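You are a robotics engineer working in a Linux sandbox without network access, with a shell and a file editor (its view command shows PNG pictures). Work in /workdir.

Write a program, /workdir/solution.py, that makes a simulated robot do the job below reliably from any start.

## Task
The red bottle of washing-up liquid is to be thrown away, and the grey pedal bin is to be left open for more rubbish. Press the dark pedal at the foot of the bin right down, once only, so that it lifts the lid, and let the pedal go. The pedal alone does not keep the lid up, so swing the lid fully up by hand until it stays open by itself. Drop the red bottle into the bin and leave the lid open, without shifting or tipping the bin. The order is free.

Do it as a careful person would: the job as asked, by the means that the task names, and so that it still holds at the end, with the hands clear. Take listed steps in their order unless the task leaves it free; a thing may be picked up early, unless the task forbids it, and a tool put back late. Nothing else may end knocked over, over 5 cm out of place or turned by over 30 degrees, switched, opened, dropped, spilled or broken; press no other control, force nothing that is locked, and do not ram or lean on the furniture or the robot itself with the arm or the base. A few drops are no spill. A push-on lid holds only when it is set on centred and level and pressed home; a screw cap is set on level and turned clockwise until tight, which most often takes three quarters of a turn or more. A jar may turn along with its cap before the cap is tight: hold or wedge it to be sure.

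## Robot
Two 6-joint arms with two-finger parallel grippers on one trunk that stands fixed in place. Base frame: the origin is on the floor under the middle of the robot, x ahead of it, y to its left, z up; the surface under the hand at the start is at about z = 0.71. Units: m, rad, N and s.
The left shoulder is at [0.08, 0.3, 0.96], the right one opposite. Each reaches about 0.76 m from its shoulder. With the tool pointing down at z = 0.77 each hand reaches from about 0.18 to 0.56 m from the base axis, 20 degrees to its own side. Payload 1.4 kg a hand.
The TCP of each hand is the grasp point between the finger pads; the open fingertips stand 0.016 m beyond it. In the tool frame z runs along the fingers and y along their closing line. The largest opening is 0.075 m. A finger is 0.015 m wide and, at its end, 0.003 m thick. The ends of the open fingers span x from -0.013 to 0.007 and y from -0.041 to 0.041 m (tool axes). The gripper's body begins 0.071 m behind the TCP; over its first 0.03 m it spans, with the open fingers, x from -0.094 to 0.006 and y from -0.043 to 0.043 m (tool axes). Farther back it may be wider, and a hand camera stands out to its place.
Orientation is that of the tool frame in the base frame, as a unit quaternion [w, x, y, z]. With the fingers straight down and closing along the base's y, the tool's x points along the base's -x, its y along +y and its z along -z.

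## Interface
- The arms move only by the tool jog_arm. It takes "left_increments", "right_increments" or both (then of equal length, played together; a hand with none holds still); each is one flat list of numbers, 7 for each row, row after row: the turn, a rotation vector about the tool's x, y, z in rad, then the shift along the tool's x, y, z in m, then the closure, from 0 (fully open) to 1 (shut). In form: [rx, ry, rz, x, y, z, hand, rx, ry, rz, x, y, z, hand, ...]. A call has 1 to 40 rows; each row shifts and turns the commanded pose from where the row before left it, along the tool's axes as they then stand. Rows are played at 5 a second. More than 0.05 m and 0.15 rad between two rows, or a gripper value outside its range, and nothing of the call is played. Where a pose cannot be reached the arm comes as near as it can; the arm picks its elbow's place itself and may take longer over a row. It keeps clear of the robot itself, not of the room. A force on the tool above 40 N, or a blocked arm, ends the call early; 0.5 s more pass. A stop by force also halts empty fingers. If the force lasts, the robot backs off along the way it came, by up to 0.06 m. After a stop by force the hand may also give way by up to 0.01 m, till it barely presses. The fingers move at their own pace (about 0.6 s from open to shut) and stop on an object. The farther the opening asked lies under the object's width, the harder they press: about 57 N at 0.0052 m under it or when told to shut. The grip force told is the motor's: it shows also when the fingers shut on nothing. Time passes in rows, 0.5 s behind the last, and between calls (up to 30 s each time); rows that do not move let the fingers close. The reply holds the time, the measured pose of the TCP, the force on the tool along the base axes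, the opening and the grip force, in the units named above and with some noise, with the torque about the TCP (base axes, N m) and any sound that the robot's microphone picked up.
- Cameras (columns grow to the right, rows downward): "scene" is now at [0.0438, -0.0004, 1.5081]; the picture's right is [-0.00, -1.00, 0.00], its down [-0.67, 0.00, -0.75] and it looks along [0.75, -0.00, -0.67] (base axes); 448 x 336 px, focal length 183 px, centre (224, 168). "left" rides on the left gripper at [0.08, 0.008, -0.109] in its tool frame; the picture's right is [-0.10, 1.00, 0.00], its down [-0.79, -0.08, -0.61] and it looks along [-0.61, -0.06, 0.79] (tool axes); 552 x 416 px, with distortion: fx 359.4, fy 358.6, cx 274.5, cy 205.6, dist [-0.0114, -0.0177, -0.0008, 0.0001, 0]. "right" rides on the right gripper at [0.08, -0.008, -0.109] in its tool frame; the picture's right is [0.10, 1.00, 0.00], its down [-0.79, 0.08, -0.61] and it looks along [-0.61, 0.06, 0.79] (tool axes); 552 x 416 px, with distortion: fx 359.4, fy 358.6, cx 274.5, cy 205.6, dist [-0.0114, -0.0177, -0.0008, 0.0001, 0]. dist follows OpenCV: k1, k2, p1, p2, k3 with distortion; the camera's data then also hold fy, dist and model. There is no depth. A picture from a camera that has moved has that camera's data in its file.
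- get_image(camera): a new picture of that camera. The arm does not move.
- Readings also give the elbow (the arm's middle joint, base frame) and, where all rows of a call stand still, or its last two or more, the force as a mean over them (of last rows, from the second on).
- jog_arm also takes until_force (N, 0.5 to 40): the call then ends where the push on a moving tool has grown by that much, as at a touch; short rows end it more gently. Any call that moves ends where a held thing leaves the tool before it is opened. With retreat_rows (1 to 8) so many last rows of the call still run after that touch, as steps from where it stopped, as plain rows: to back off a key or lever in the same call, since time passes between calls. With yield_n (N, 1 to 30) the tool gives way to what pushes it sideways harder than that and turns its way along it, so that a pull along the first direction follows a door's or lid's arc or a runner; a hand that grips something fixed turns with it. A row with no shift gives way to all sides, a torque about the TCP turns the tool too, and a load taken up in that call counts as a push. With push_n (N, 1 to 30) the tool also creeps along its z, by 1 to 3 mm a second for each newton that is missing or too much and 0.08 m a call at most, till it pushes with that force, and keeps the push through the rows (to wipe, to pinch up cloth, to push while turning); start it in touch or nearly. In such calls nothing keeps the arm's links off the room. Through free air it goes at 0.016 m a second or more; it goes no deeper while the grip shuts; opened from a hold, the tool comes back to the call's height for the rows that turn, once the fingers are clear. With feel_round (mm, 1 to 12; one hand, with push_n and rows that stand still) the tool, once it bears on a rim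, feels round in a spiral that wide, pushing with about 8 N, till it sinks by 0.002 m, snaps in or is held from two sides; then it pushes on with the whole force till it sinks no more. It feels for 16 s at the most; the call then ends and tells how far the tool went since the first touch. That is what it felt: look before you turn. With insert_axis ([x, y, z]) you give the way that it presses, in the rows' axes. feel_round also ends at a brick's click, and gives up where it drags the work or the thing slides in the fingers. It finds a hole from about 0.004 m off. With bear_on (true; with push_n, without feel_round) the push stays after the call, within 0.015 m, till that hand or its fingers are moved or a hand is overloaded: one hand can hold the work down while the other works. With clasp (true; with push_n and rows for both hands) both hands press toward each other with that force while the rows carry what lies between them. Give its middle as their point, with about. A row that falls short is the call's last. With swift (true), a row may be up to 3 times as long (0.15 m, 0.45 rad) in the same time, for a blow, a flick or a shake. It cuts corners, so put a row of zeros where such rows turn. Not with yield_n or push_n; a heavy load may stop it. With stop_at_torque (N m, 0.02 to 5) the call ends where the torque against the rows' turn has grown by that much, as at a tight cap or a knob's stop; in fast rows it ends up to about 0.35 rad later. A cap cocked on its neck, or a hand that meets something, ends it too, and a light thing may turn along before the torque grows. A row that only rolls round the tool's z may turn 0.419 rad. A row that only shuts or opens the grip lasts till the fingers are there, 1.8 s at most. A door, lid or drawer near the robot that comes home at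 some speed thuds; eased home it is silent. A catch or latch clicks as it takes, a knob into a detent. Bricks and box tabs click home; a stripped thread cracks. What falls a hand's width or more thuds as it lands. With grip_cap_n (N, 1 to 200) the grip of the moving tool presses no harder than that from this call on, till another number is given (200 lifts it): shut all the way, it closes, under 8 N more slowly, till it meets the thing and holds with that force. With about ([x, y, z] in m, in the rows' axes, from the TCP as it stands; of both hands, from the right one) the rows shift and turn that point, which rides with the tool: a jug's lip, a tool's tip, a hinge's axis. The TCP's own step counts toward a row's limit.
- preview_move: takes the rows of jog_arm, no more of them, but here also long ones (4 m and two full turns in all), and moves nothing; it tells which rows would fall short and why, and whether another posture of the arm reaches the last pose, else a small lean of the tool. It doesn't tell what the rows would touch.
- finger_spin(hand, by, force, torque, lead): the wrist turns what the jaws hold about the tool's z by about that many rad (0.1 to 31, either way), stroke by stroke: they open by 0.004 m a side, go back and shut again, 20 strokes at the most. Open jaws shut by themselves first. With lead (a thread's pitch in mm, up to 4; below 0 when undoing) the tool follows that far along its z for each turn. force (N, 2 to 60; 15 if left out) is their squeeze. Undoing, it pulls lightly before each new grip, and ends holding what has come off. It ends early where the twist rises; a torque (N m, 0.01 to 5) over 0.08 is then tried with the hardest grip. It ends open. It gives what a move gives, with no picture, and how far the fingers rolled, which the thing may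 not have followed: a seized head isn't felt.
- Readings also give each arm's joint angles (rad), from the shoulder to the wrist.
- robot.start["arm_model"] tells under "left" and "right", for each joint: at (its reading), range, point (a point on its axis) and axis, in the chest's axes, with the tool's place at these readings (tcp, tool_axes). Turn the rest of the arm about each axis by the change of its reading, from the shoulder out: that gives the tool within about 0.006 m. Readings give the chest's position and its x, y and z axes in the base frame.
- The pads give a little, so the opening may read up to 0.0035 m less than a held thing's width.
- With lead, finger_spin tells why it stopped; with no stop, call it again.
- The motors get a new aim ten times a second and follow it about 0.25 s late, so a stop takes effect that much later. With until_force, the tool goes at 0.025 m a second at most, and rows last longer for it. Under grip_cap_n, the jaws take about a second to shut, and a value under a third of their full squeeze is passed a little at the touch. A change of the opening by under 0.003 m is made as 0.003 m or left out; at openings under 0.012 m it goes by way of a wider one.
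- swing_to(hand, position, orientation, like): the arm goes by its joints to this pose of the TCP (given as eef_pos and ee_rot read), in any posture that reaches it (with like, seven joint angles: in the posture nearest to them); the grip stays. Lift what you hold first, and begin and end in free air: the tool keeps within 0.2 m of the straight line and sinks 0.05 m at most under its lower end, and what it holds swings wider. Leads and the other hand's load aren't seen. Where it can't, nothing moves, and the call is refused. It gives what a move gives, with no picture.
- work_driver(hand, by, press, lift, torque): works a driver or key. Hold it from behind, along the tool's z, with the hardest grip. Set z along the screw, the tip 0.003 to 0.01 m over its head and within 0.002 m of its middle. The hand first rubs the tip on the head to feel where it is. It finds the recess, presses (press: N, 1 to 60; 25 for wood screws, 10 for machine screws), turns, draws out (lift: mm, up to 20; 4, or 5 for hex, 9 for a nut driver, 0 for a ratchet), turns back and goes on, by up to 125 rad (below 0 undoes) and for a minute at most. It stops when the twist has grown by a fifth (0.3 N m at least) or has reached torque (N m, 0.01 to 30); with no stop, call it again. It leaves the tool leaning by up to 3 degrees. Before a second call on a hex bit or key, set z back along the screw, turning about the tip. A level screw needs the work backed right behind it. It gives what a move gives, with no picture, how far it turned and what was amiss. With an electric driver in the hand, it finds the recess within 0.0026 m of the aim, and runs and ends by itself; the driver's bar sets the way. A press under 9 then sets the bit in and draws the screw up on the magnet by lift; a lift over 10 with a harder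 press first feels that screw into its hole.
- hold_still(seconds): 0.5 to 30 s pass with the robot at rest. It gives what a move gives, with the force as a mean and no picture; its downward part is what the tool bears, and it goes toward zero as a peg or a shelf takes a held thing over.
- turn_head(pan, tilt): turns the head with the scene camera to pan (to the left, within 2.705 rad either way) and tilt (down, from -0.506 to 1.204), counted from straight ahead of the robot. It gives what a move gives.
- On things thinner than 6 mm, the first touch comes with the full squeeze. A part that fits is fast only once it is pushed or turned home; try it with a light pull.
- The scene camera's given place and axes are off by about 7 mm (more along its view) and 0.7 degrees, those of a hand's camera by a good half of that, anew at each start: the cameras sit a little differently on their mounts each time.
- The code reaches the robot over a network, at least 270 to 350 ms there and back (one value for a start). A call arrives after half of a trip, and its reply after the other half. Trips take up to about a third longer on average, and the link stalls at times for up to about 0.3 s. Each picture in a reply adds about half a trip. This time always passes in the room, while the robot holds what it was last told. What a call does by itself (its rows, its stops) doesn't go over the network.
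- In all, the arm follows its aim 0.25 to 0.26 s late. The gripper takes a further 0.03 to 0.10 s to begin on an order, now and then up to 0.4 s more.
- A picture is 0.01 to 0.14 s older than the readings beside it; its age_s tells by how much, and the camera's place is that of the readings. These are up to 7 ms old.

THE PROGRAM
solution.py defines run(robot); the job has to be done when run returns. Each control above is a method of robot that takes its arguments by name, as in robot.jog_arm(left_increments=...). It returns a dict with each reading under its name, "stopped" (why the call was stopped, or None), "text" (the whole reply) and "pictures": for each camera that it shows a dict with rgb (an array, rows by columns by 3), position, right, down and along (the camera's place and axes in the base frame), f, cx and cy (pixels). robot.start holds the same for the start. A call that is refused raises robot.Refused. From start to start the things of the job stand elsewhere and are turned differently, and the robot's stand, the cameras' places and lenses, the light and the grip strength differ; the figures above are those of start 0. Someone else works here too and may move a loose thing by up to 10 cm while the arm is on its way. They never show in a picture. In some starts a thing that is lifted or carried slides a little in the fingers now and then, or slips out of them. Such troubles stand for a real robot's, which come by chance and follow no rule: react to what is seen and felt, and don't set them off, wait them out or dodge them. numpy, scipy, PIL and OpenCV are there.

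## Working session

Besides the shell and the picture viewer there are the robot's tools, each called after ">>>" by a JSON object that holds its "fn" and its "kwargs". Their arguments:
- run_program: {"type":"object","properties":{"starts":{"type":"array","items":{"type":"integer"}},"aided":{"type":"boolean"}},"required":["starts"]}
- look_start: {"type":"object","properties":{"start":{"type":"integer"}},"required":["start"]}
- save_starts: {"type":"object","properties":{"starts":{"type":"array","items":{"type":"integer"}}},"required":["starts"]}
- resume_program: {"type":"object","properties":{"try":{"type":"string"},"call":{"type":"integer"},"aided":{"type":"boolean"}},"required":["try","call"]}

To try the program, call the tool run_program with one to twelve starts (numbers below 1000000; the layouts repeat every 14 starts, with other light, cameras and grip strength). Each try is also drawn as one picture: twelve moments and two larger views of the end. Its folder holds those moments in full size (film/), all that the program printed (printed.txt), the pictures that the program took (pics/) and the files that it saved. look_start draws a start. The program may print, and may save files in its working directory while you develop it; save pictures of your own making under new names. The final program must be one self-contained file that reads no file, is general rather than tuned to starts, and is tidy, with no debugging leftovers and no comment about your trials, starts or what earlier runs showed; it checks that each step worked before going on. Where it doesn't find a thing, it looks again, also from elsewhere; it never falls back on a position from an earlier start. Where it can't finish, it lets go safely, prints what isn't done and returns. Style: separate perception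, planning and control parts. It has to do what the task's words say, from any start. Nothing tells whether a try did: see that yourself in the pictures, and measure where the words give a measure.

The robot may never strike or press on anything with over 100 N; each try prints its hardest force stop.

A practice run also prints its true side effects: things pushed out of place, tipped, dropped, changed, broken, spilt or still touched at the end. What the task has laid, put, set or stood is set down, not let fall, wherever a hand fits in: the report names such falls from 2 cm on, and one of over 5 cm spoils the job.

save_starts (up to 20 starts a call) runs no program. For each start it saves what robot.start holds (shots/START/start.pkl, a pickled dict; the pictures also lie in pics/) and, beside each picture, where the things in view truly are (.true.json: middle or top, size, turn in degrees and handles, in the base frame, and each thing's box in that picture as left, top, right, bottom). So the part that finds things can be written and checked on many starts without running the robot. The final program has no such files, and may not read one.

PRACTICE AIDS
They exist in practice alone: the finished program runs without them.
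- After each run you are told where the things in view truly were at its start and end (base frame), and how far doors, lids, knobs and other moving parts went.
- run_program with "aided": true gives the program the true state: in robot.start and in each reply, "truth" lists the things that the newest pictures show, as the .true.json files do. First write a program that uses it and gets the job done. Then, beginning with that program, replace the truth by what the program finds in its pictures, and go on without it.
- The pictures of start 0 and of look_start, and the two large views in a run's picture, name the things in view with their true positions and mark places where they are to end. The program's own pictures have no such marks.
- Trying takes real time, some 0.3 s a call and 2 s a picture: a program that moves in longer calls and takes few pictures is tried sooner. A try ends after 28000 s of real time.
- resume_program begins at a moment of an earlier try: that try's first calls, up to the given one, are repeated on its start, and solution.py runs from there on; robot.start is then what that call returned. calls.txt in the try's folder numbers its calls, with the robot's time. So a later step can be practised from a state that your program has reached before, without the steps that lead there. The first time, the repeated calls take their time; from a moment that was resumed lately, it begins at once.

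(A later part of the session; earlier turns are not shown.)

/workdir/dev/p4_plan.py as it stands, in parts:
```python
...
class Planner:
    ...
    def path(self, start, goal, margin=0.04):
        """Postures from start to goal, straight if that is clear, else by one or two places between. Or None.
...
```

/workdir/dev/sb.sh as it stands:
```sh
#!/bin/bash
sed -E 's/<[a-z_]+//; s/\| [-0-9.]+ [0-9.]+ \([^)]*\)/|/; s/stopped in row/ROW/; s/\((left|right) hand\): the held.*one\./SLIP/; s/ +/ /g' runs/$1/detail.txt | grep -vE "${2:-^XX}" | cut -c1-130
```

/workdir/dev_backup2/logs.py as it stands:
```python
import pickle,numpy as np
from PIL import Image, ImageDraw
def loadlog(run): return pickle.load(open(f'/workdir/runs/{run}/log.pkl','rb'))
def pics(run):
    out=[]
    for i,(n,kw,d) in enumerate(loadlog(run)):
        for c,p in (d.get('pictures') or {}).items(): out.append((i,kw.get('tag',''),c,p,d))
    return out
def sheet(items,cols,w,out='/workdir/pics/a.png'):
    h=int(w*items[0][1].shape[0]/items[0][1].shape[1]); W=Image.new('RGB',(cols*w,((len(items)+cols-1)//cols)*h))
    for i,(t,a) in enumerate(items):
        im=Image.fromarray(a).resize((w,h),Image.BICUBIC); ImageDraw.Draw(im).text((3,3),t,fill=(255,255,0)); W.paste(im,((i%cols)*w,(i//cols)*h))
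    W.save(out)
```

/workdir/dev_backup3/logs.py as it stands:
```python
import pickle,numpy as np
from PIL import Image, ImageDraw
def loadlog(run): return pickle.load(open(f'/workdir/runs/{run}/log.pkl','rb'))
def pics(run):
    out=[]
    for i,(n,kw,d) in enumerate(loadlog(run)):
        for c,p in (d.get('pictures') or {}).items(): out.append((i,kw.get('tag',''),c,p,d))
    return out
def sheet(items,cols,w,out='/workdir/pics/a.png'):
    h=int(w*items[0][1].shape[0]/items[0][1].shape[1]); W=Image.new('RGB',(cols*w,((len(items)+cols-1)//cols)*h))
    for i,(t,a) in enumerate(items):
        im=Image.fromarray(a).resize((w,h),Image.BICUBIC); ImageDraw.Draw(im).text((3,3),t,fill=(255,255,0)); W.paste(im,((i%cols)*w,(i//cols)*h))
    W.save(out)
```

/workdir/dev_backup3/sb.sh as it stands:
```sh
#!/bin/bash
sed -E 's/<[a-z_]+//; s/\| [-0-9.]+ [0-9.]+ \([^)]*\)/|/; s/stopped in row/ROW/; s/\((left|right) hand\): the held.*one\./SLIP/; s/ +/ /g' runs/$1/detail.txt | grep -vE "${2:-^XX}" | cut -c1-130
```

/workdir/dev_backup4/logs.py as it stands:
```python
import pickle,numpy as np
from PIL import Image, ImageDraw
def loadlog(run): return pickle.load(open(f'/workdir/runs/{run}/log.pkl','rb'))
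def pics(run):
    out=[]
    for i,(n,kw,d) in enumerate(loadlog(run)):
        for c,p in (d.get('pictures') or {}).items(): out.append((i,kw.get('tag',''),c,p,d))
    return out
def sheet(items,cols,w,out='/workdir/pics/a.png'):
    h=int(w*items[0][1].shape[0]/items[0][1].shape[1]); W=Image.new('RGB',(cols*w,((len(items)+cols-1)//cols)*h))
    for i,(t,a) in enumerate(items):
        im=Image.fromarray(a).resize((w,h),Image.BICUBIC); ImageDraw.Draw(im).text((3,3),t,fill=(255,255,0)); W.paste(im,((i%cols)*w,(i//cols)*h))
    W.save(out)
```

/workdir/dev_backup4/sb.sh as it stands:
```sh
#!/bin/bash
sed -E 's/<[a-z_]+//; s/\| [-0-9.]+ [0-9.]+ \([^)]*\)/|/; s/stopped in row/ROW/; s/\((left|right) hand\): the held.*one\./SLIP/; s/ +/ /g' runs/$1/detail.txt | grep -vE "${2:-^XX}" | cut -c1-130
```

>>> {"fn": "run_program", "kwargs": {"starts": [56,58,60,61,67,59], "aided": true}}

```text
start 56: the program ran to its end; ended at 256 s after 120 calls; force stops 0; side effects: washing up liquid on the floor; picture: runs/027_start56/film.png
truly, at the start (base frame, m): pedal middle [0.4, -0.1, 0.749], turned to -0.0 degrees (shut 0.0, open 6.0); pedal bin lid middle [0.549, -0.1, 1.073], turned to -0.0 degrees (shut 0.0, open 94.0); washing-up liquid middle [0.522, 0.168, 0.822], turned 20.0 degrees; pedal bin middle [0.55, -0.1, 0.882], turned -90.0 degrees; black tin lid middle [0.558, -0.385, 0.727], turned -90.0 degrees; black polish tin middle [0.558, -0.385, 0.719], turned -90.0 degrees; nail brush middle [0.56, -0.495, 0.727], turned -102.0 degrees; right desk drawer middle [0.411, -0.49, 0.615], slid to 0.0 (shut 0.0, open 0.26); sticker middle [0.712, -0.23, 0.71], turned -80.0 degrees; sponge middle [0.558, -0.615, 0.726]; left desk drawer middle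 [0.411, 0.01, 0.615], slid to 0.0 (shut 0.0, open 0.26); right trainer middle [0.762, 0.139, 0.758], turned -29.0 degrees; yellow toothbrush middle [0.757, -0.114, 0.718], turned 20.0 degrees
truly, at the end (base frame, m): pedal middle [0.401, -0.101, 0.749], turned to -0.0 degrees (shut 0.0, open 6.0); pedal bin lid middle [0.698, -0.099, 1.184], turned to 94.0 degrees (shut 0.0, open 94.0); washing-up liquid middle [0.77, -0.472, 0.025], turned -75.0 degrees; pedal bin middle [0.55, -0.1, 0.882], turned -90.0 degrees; black tin lid middle [0.558, -0.385, 0.727], turned -90.0 degrees; black polish tin middle [0.558, -0.385, 0.719], turned -90.0 degrees; nail brush middle [0.56, -0.495, 0.727], turned -102.0 degrees; right desk drawer middle [0.411, -0.49, 0.615], slid to 0.0 (shut 0.0, open 0.26)
truly, parts that move: pedal turns from 0 (shut) to 6 (open) degrees: -0 at the start, -0 to 6.5 on the way, -0 at the end; pedal bin lid turns from 0 (shut) to 94 (open) degrees: -0 at the start, -0 to 94 on the way, 94 at the end; right desk drawer slides from 0 (shut) to 260 (open) mm: 0 at the start, 0 to 0 on the way, 0 at the end; left desk drawer slides from 0 (shut) to 260 (open) mm: 0 at the start, 0 to 0 on the way, 0 at the end
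topple 52
lies ([0.348, 0.213, 0.735], -140.0, 90)
Trouble with the bottle: the left arm was stopped: stopped in row 10 (left hand): the held thing left the tool; the commanded pose is now the measured one.
Trouble with the bottle: the left arm was stopped: stopped in row 6 (left hand): the held thing left the tool; the commanded pose is now the measured one.
The bottle is in the bin and the lid stands open.

start 58: the program ran to its end; ended at 362 s after 179 calls; force stops 0; side effects: none; picture: runs/027_start58/film.png
truly, at the start (base frame, m): pedal middle [0.35, -0.15, 0.749], turned to -0.0 degrees (shut 0.0, open 6.0); pedal bin lid middle [0.499, -0.15, 1.073], turned to -0.0 degrees (shut 0.0, open 94.0); washing-up liquid middle [0.436, 0.067, 0.822], turned 112.0 degrees; pedal bin middle [0.5, -0.15, 0.882], turned -90.0 degrees; nail brush middle [0.51, -0.545, 0.727], turned -102.0 degrees; right desk drawer middle [0.361, -0.54, 0.615], slid to 0.0 (shut 0.0, open 0.26); left desk drawer middle [0.361, -0.04, 0.615], slid to 0.0 (shut 0.0, open 0.26); right trainer middle [0.712, 0.089, 0.758], turned -29.0 degrees; sponge middle [0.508, -0.665, 0.726]
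truly, at the end (base frame, m): pedal middle [0.35, -0.15, 0.749], turned to -0.0 degrees (shut 0.0, open 6.0); pedal bin lid middle [0.648, -0.15, 1.184], turned to 94.0 degrees (shut 0.0, open 94.0); washing-up liquid middle [0.549, 0.108, 0.779], turned 109.0 degrees; pedal bin middle [0.5, -0.15, 0.882], turned -90.0 degrees; black tin lid middle [0.508, -0.435, 0.727], turned -90.0 degrees; black polish tin middle [0.508, -0.435, 0.719], turned -90.0 degrees; nail brush middle [0.51, -0.545, 0.727], turned -102.0 degrees; right desk drawer middle [0.361, -0.54, 0.615], slid to 0.0 (shut 0.0, open 0.26)
truly, parts that move: pedal turns from 0 (shut) to 6 (open) degrees: -0 at the start, -0 to 6.5 on the way, -0 at the end; pedal bin lid turns from 0 (shut) to 94 (open) degrees: -0 at the start, -0 to 94 on the way, 94 at the end; right desk drawer slides from 0 (shut) to 260 (open) mm: 0 at the start, 0 to 0 on the way, 0 at the end; left desk drawer slides from 0 (shut) to 260 (open) mm: 0 at the start, 0 to 0 on the way, 0 at the end
topple 1
lies ([0.549, 0.108, 0.779], 109.0, 64)
Trouble with the bottle: it is not where it was seen.
Trouble with the bottle: it is not where it was seen.
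Trouble with the bottle: it is not where it was seen.
Trouble with the bottle: it is not where it was seen.
Trouble with the bottle: it is not where it was seen.
Trouble with the bottle: it is not where it was seen.
Trouble with the bottle: it is not where it was seen.
Trouble with the bottle: it is not where it was seen.
Trouble with the bottle: it is not where it was seen.
Trouble with the bottle: it is not where it was seen.
Not done: the bottle is not known to be in the bin. The reason: the bottle could not be brought into the bin.

start 60: the program ran to its end; ended at 248 s after 112 calls; force stops 0; side effects: none; picture: runs/027_start60/film.png
truly, at the start (base frame, m): pedal middle [0.4, -0.1, 0.749], turned to -0.0 degrees (shut 0.0, open 6.0); pedal bin lid middle [0.549, -0.1, 1.073], turned to -0.0 degrees (shut 0.0, open 94.0); washing-up liquid middle [0.466, 0.152, 0.822], turned -112.0 degrees; pedal bin middle [0.55, -0.1, 0.882], turned -90.0 degrees; black tin lid middle [0.558, -0.385, 0.727], turned -90.0 degrees; black polish tin middle [0.558, -0.385, 0.719], turned -90.0 degrees; nail brush middle [0.56, -0.495, 0.727], turned -102.0 degrees; right desk drawer middle [0.411, -0.49, 0.615], slid to 0.0 (shut 0.0, open 0.26); sticker middle [0.712, -0.23, 0.71], turned -80.0 degrees; sponge middle [0.558, -0.615, 0.726]; left desk drawer middle [0.411, 0.01, 0.615], slid to 0.0 (shut 0.0, open 0.26); right trainer middle [0.762, 0.139, 0.758], turned -29.0 degrees; yellow toothbrush middle [0.757, -0.114, 0.718], turned 20.0 degrees
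truly, at the end (base frame, m): pedal middle [0.4, -0.1, 0.749], turned to -0.0 degrees (shut 0.0, open 6.0); pedal bin lid middle [0.698, -0.1, 1.184], turned to 94.0 degrees (shut 0.0, open 94.0); washing-up liquid middle [0.483, -0.064, 0.848], turned -129.0 degrees; pedal bin middle [0.55, -0.1, 0.882], turned -90.0 degrees; black tin lid middle [0.558, -0.385, 0.727], turned -90.0 degrees; black polish tin middle [0.558, -0.385, 0.719], turned -90.0 degrees; nail brush middle [0.56, -0.495, 0.727], turned -102.0 degrees; right desk drawer middle [0.411, -0.49, 0.615], slid to 0.0 (shut 0.0, open 0.26)
truly, parts that move: pedal turns from 0 (shut) to 6 (open) degrees: -0 at the start, -0 to 6.5 on the way, -0 at the end; pedal bin lid turns from 0 (shut) to 94 (open) degrees: -0 at the start, -0 to 94 on the way, 94 at the end; right desk drawer slides from 0 (shut) to 260 (open) mm: 0 at the start, 0 to 0 on the way, 0 at the end; left desk drawer slides from 0 (shut) to 260 (open) mm: 0 at the start, 0 to 0 on the way, 0 at the end
topple 51
lies ([0.595, 0.094, 0.735], -113.0, 90)
The bottle is in the bin and the lid stands open.

start 61: the program ran to its end; ended at 299 s after 147 calls; force stops 0; side effects: washing up liquid on the floor; picture: runs/027_start61/film.png
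truly, at the start (base frame, m): pedal middle [0.4, -0.1, 0.749], turned to -0.0 degrees (shut 0.0, open 6.0); pedal bin lid middle [0.549, -0.1, 1.073], turned to -0.0 degrees (shut 0.0, open 94.0); washing-up liquid middle [0.516, 0.098, 0.822], turned 163.0 degrees; pedal bin middle [0.55, -0.1, 0.882], turned -90.0 degrees; black tin lid middle [0.558, -0.385, 0.727], turned -90.0 degrees; black polish tin middle [0.558, -0.385, 0.719], turned -90.0 degrees; nail brush middle [0.56, -0.495, 0.727], turned -102.0 degrees; right desk drawer middle [0.411, -0.49, 0.615], slid to 0.0 (shut 0.0, open 0.26); sticker middle [0.712, -0.23, 0.71], turned -80.0 degrees; sponge middle [0.558, -0.615, 0.726]; left desk drawer middle [0.411, 0.01, 0.615], slid to 0.0 (shut 0.0, open 0.26); right trainer middle [0.762, 0.139, 0.758], turned -29.0 degrees; yellow toothbrush middle [0.757, -0.114, 0.718], turned 20.0 degrees
truly, at the end (base frame, m): pedal middle [0.4, -0.1, 0.749], turned to -0.0 degrees (shut 0.0, open 6.0); pedal bin lid middle [0.698, -0.1, 1.184], turned to 94.0 degrees (shut 0.0, open 94.0); washing-up liquid middle [0.382, 0.681, 0.025], turned 173.0 degrees; pedal bin middle [0.55, -0.1, 0.882], turned -90.0 degrees; black tin lid middle [0.558, -0.385, 0.727], turned -90.0 degrees; black polish tin middle [0.558, -0.385, 0.719], turned -90.0 degrees; nail brush middle [0.56, -0.495, 0.727], turned -102.0 degrees; right desk drawer middle [0.411, -0.49, 0.615], slid to 0.0 (shut 0.0, open 0.26)
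truly, parts that move: pedal turns from 0 (shut) to 6 (open) degrees: -0 at the start, -0 to 6.5 on the way, -0 at the end; pedal bin lid turns from 0 (shut) to 94 (open) degrees: -0 at the start, -0 to 94 on the way, 94 at the end; right desk drawer slides from 0 (shut) to 260 (open) mm: 0 at the start, 0 to 0 on the way, 0 at the end; left desk drawer slides from 0 (shut) to 260 (open) mm: 0 at the start, 0 to 0 on the way, 0 at the end
topple 340
lies ([0.558, 0.229, 0.735], -179.0, 90)
Trouble with the bottle: the left arm was stopped: stopped in row 1 (left hand): the held thing left the tool; the commanded pose is now the measured one.
Not done: the bottle is not known to be in the bin. The reason: the bottle is not to be seen.

start 67: the program ran to its end; ended at 202 s after 93 calls; force stops 0; side effects: none; picture: runs/027_start67/film.png
truly, at the start (base frame, m): pedal middle [0.392, -0.071, 0.749], turned to -0.0 degrees (shut 0.0, open 6.0); pedal bin lid middle [0.539, -0.095, 1.073], turned to -0.0 degrees (shut 0.0, open 94.0); washing-up liquid middle [0.512, 0.191, 0.822], turned -26.0 degrees; pedal bin middle [0.54, -0.095, 0.882], turned -99.0 degrees; black tin lid middle [0.608, -0.335, 0.727], turned -90.0 degrees; black polish tin middle [0.608, -0.335, 0.719], turned -90.0 degrees; nail brush middle [0.61, -0.445, 0.727], turned -102.0 degrees; right desk drawer middle [0.461, -0.44, 0.615], slid to 0.0 (shut 0.0, open 0.26); left desk drawer middle [0.461, 0.06, 0.615], slid to 0.0 (shut 0.0, open 0.26); sponge middle [0.608, -0.565, 0.726]; sticker middle [0.762, -0.18, 0.71], turned -80.0 degrees; right trainer middle [0.812, 0.189, 0.758], turned -29.0 degrees
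truly, at the end (base frame, m): pedal middle [0.392, -0.071, 0.749], turned to -0.0 degrees (shut 0.0, open 6.0); pedal bin lid middle [0.686, -0.119, 1.184], turned to 94.0 degrees (shut 0.0, open 94.0); washing-up liquid middle [0.541, -0.097, 0.759], turned -133.0 degrees; pedal bin middle [0.54, -0.095, 0.882], turned -99.0 degrees; black tin lid middle [0.608, -0.335, 0.727], turned -90.0 degrees; right desk drawer middle [0.461, -0.44, 0.615], slid to 0.0 (shut 0.0, open 0.26); black polish tin middle [0.608, -0.335, 0.719], turned -90.0 degrees; nail brush middle [0.61, -0.445, 0.727], turned -102.0 degrees
truly, parts that move: pedal turns from 0 (shut) to 6 (open) degrees: -0 at the start, -0 to 6.5 on the way, -0 at the end; pedal bin lid turns from 0 (shut) to 94 (open) degrees: -0 at the start, -0 to 94 on the way, 94 at the end; right desk drawer slides from 0 (shut) to 260 (open) mm: 0 at the start, 0 to 0 on the way, 0 at the end; left desk drawer slides from 0 (shut) to 260 (open) mm: 0 at the start, 0 to 0 on the way, 0 at the end
topple 11
lies ([0.512, 0.191, 0.823], -25.0, 0)
The bottle is in the bin and the lid stands open.

start 59: the program ran to its end; ended at 130 s after 69 calls; force stops 0; side effects: none; picture: runs/027_start59/film.png
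truly, at the start (base frame, m): pedal middle [0.495, 0.0, 0.749], turned to -0.0 degrees (shut 0.0, open 6.0); pedal bin lid middle [0.6, -0.105, 1.073], turned to -0.0 degrees (shut 0.0, open 94.0); washing-up liquid middle [0.754, 0.206, 0.822], turned -151.0 degrees; pedal bin middle [0.601, -0.106, 0.882], turned -135.0 degrees; black tin lid middle [0.405, -0.313, 0.727], turned -135.0 degrees; black polish tin middle [0.405, -0.313, 0.719], turned -135.0 degrees; nail brush middle [0.329, -0.392, 0.727], turned -147.0 degrees; sponge middle [0.243, -0.476, 0.726]; sticker middle [0.624, -0.313, 0.71], turned -125.0 degrees; right desk drawer middle [0.227, -0.284, 0.615], slid to 0.0 (shut 0.0, open 0.26); yellow toothbrush middle [0.737, -0.262, 0.718], turned -25.0 degrees; left desk drawer middle [0.581, 0.07, 0.615], slid to 0.0 (shut 0.0, open 0.26); bar of soap middle [0.151, -0.575, 0.734], turned -135.0 degrees; soap dish middle [0.151, -0.575, 0.722], turned -135.0 degrees
truly, at the end (base frame, m): pedal middle [0.495, 0.0, 0.749], turned to -0.0 degrees (shut 0.0, open 6.0); pedal bin lid middle [0.706, -0.211, 1.184], turned to 94.0 degrees (shut 0.0, open 94.0); washing-up liquid middle [0.754, 0.206, 0.822], turned -151.0 degrees; pedal bin middle [0.601, -0.106, 0.882], turned -135.0 degrees; nail brush middle [0.329, -0.392, 0.727], turned -147.0 degrees; black tin lid middle [0.405, -0.313, 0.727], turned -135.0 degrees; black polish tin middle [0.405, -0.313, 0.719], turned -135.0 degrees; sponge middle [0.243, -0.476, 0.726]; bar of soap middle [0.151, -0.575, 0.734], turned -135.0 degrees; right desk drawer middle [0.227, -0.284, 0.615], slid to 0.0 (shut 0.0, open 0.26); soap dish middle [0.151, -0.575, 0.722], turned -135.0 degrees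; sticker middle [0.624, -0.313, 0.71], turned -125.0 degrees
truly, parts that move: pedal turns from 0 (shut) to 6 (open) degrees: -0 at the start, -0 to 6.5 on the way, -0 at the end; pedal bin lid turns from 0 (shut) to 94 (open) degrees: -0 at the start, -0 to 94 on the way, 94 at the end; right desk drawer slides from 0 (shut) to 260 (open) mm: 0 at the start, 0 to 0 on the way, 0 at the end; left desk drawer slides from 0 (shut) to 260 (open) mm: 0 at the start, 0 to 0 on the way, 0 at the end
topple 232
Not done: the bottle is not known to be in the bin. The reason: there is no clear way for the left arm.
```

```bash
cd /workdir; for s in 56 61 60; do echo == $s; dev/sb.sh 027_start$s | awk '$1>=68' | grep -E "lift_|bring_|drag_|^[0-9]+ travel.*L-6|ROW|w (2|3|7)[0-4789] .*L-|grip_bottle.* w [23]" | cut -c1-150; done; grep -h "ROW\|stopped in" runs/027_start{56,61}/detail.txt | cut -c1-30,150-300; python3 - <<'EOF'
import sys; sys.path.insert(0,'/workdir/dev')
from logs import *
for s in (56,61,60):
    L=loadlog(f'027_start{s}')
    print(s,[(i,kw['tag'][:5],d['left_finger_force'],d['left_width']) for i,(n,kw,d) in enumerate(L) if n=='jog_arm' and kw['tag'].startswith(('lift','travel<bring','bring'))])
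EOF
```

```text
== 56
79 grip_bottle l 156.1 289,286,734 miss 1,1,1 off 2,8,-2 L0.0 F -2,1,2 w 30 | ('347,212,735', 90) 
80 lift_bottle l 157.3 290,286,735 miss 0,1,0 off 2,8,-2 L-3.1 F 1,1,-4 w 30 | ('347,212,735', 90) 
81 lift_bottle l 160.6 284,287,774 miss -54,5,211 off 2,8,-2 L-6.2 F 0,0,0 w 0 ROW 10 (left hand): the held thing left the tool; t
82 lift_bottle l 162.4 284,287,774 miss -54,5,211 off 2,8,-2 L-6.2 F 1,0,0 w 0 | ('342,214,735', 90) 
100 grip_bottle l 198.1 277,284,733 miss 1,1,2 off -5,5,0 L0.0 F -1,2,0 w 31 | ('341,214,735', 90) 
101 lift_bottle l 199.3 277,283,734 miss 1,2,1 off -5,5,0 L-3.1 F 1,0,0 w 31 | ('341,214,735', 90) 
102 lift_bottle l 205.3 241,289,854 miss -23,0,131 off -5,5,0 L-6.2 F 0,1,-6 w 29 | ('292,234,803', 46) 
103 lift_bottle l 211.4 210,293,981 miss 7,-4,5 off -5,5,0 L-6.2 F 0,1,-7 w 29 | ('257,244,922', 38) 
104 lift_bottle l 212.5 211,292,981 miss 7,-3,4 off -5,5,0 L-6.2 F -2,0,-10 w 29 | ('242,265,906', 14) 
105 lift_bottle l 217.4 212,287,983 miss 5,2,2 off -7,0,0 L-6.2 F -2,-1,-7 w 29 | ('254,292,910', 15) 
106 travel l 225.6 372,155,1296 miss -5,2,16 off -1,0,-7 L-6.2 F -1,-1,-7 w 29 | ('456,130,1306', 93) 
108 bring_into_bin l 228.4 368,157,1312 miss -1,0,0 off 0,-1,-7 L-6.2 F 0,0,-8 w 29 | ('451,132,1323', 93) 
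109 bring_into_bin l 234.4 524,-79,1329 miss 4,-6,-17 off 0,-1,-7 L-6.2 F -10,10,-16 w 30 | ('604,-123,1331', 87) 
110 bring_into_bin l 236.0 525,-85,1319 miss 3,-1,-7 off 0,-1,-7 L-6.2 F -4,5,-10 w 30 | ('605,-129,1319', 86) 
111 bring_into_bin l 239.0 518,-128,1223 miss 25,29,-31 off -1,0,-7 L-6.2 F -3,-2,-3 w 30 | ('586,-186,1213', 78) 
112 bring_into_bin l 242.3 563,-73,1247 miss -20,-26,-55 off -1,0,-7 L-6.2 F -1,0,-1 w 0 ROW 6 (left hand): the held thing left th
113 bring_into_bin l 244.1 563,-73,1247 miss -20,-26,-55 off -1,0,-7 L-6.2 F 0,0,-1 w 0 | ('770,-471,25', 90) 
== 61
79 drag_bottle l 162.2 538,163,739 miss -18,-3,6 off -2,-10,-3 L0.0 F 9,-1,1 w 74 | ('540,220,736', 90) 
100 drag_bottle l 205.4 528,175,743 miss -20,29,2 off -5,-1,1 L0.0 F 2,-6,14 w 74 | ('534,220,735', 90) 
118 grip_bottle l 244.6 519,296,733 miss 0,0,2 off -2,-2,-1 L0.0 F 0,1,1 w 30 | ('519,211,735', 90) 
119 lift_bottle l 245.8 519,295,734 miss 0,0,1 off -2,-2,-1 L-3.1 F -3,0,-1 w 30 | ('519,211,735', 90) 
120 lift_bottle l 252.1 484,294,843 miss -26,1,142 off -2,-2,-1 L-6.2 F 1,0,-7 w 30 | ('495,221,797', 58) 
121 lift_bottle l 258.4 456,295,970 miss 3,0,15 off -2,-2,-1 L-6.2 F 5,2,-6 w 30 | ('468,226,920', 53) 
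122 lift_bottle l 260.7 460,283,997 miss -1,12,-12 off -2,-2,-1 L-6.2 F -4,-2,-3 w 7 ROW 1 (left hand): the held thing left the to
123 lift_bottle l 262.6 460,283,997 miss -2,12,-12 off -2,-2,-1 L-6.2 F -1,-1,-1 w 0 | ('383,681,25', 90) 
== 60
77 drag_bottle l 163.5 459,194,737 miss -1,6,8 off -21,8,-9 L0.0 F 3,-1,-3 w 74 | ('511,172,735', 90) 
95 grip_bottle l 200.8 597,150,735 miss -1,2,0 off -1,15,-1 L0.0 F 4,-1,1 w 29 | ('511,172,735', 90) 
96 lift_bottle l 202.3 598,150,736 miss -2,2,-1 off -1,15,-1 L-3.1 F -8,3,-1 w 29 | ('511,171,735', 90) 
97 lift_bottle l 208.6 572,158,847 miss -33,10,138 off -1,15,-1 L-6.2 F -8,1,-6 w 29 | ('500,171,794', 53) 
98 lift_bottle l 214.8 544,166,991 miss -5,2,-6 off -1,15,-1 L-6.2 F -1,0,-5 w 29 | ('520,155,901', 8) 
99 lift_bottle l 216.4 543,166,980 miss -5,1,5 off -1,15,-1 L-6.2 F 4,-2,-3 w 29 | ('530,150,889', 4) 
100 lift_bottle l 218.1 540,168,979 miss -2,0,6 off -3,15,-1 L-6.2 F 12,-2,-2 w 29 | ('531,153,888', 3) 
101 travel l 225.0 587,143,1318 miss -2,1,-6 off 3,13,-7 L-6.2 F 1,0,-6 w 29 | ('590,129,1217', 5) 
103 bring_into_bin l 231.0 516,-66,1332 miss 4,-7,-20 off 8,11,-7 L-6.2 F -5,6,-13 w 29 | ('512,-79,1231', 4) 
104 bring_into_bin l 232.6 519,-74,1316 miss 0,1,-4 off 8,11,-7 L-6.2 F 2,-1,-2 w 29 | ('512,-84,1214', 2) 
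105 bring_into_bin l 235.9 534,-87,1181 miss -6,8,1 off 7,12,-6 L-6.2 F -1,1,-6 w 29 | ('517,-90,1080', 4) 
81 lift_bottle<carry_bottle l ol; the commanded pose is now the measured one | -0.0 94.0 ('550,-100', -90.0, 0) ('342,214,735', 90) 
112 bring_into_bin<carry_bottlft the tool; the commanded pose is now the measured one | -0.0 94.0 ('550,-100', -90.0, 0) ('757,-425,53', 88) thud, thud, thud
122 lift_bottle<carry_bottle lhe tool; the commanded pose is now the measured one | -0.0 94.0 ('550,-100', -90.0, 0) ('367,668,71', 87) thud, thud
56 [(80, 'lift_', 57.0, 0.0303), (81, 'lift_', 43.9, 0.0), (101, 'lift_', 56.8, 0.0312), (102, 'lift_', 46.6, 0.0294), (103, 'lift_', 45.9, 0.0294), (104, 'lift_', 22.2, 0.0294), (105, 'lift_', 22.3, 0.0294), (106, 'trave', 22.7, 0.0294), (108, 'bring', 22.4, 0.0294), (109, 'bring', 23.0, 0.0297), (110, 'bring', 22.8, 0.0297), (111, 'bring', 22.3, 0.0297), (112, 'bring', 43.9, 0.0)]
61 [(119, 'lift_', 56.1, 0.0303), (120, 'lift_', 55.7, 0.0296), (121, 'lift_', 55.7, 0.0296), (122, 'lift_', 0.1, 0.007)]
60 [(96, 'lift_', 59.2, 0.0294), (97, 'lift_', 58.5, 0.0294), (98, 'lift_', 59.0, 0.0294), (99, 'lift_', 19.3, 0.0294), (100, 'lift_', 18.4, 0.0294), (101, 'trave', 16.0, 0.0289), (103, 'bring', 16.2, 0.0289), (104, 'bring', 15.7, 0.0289), (105, 'bring', 16.4, 0.0286)]
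```

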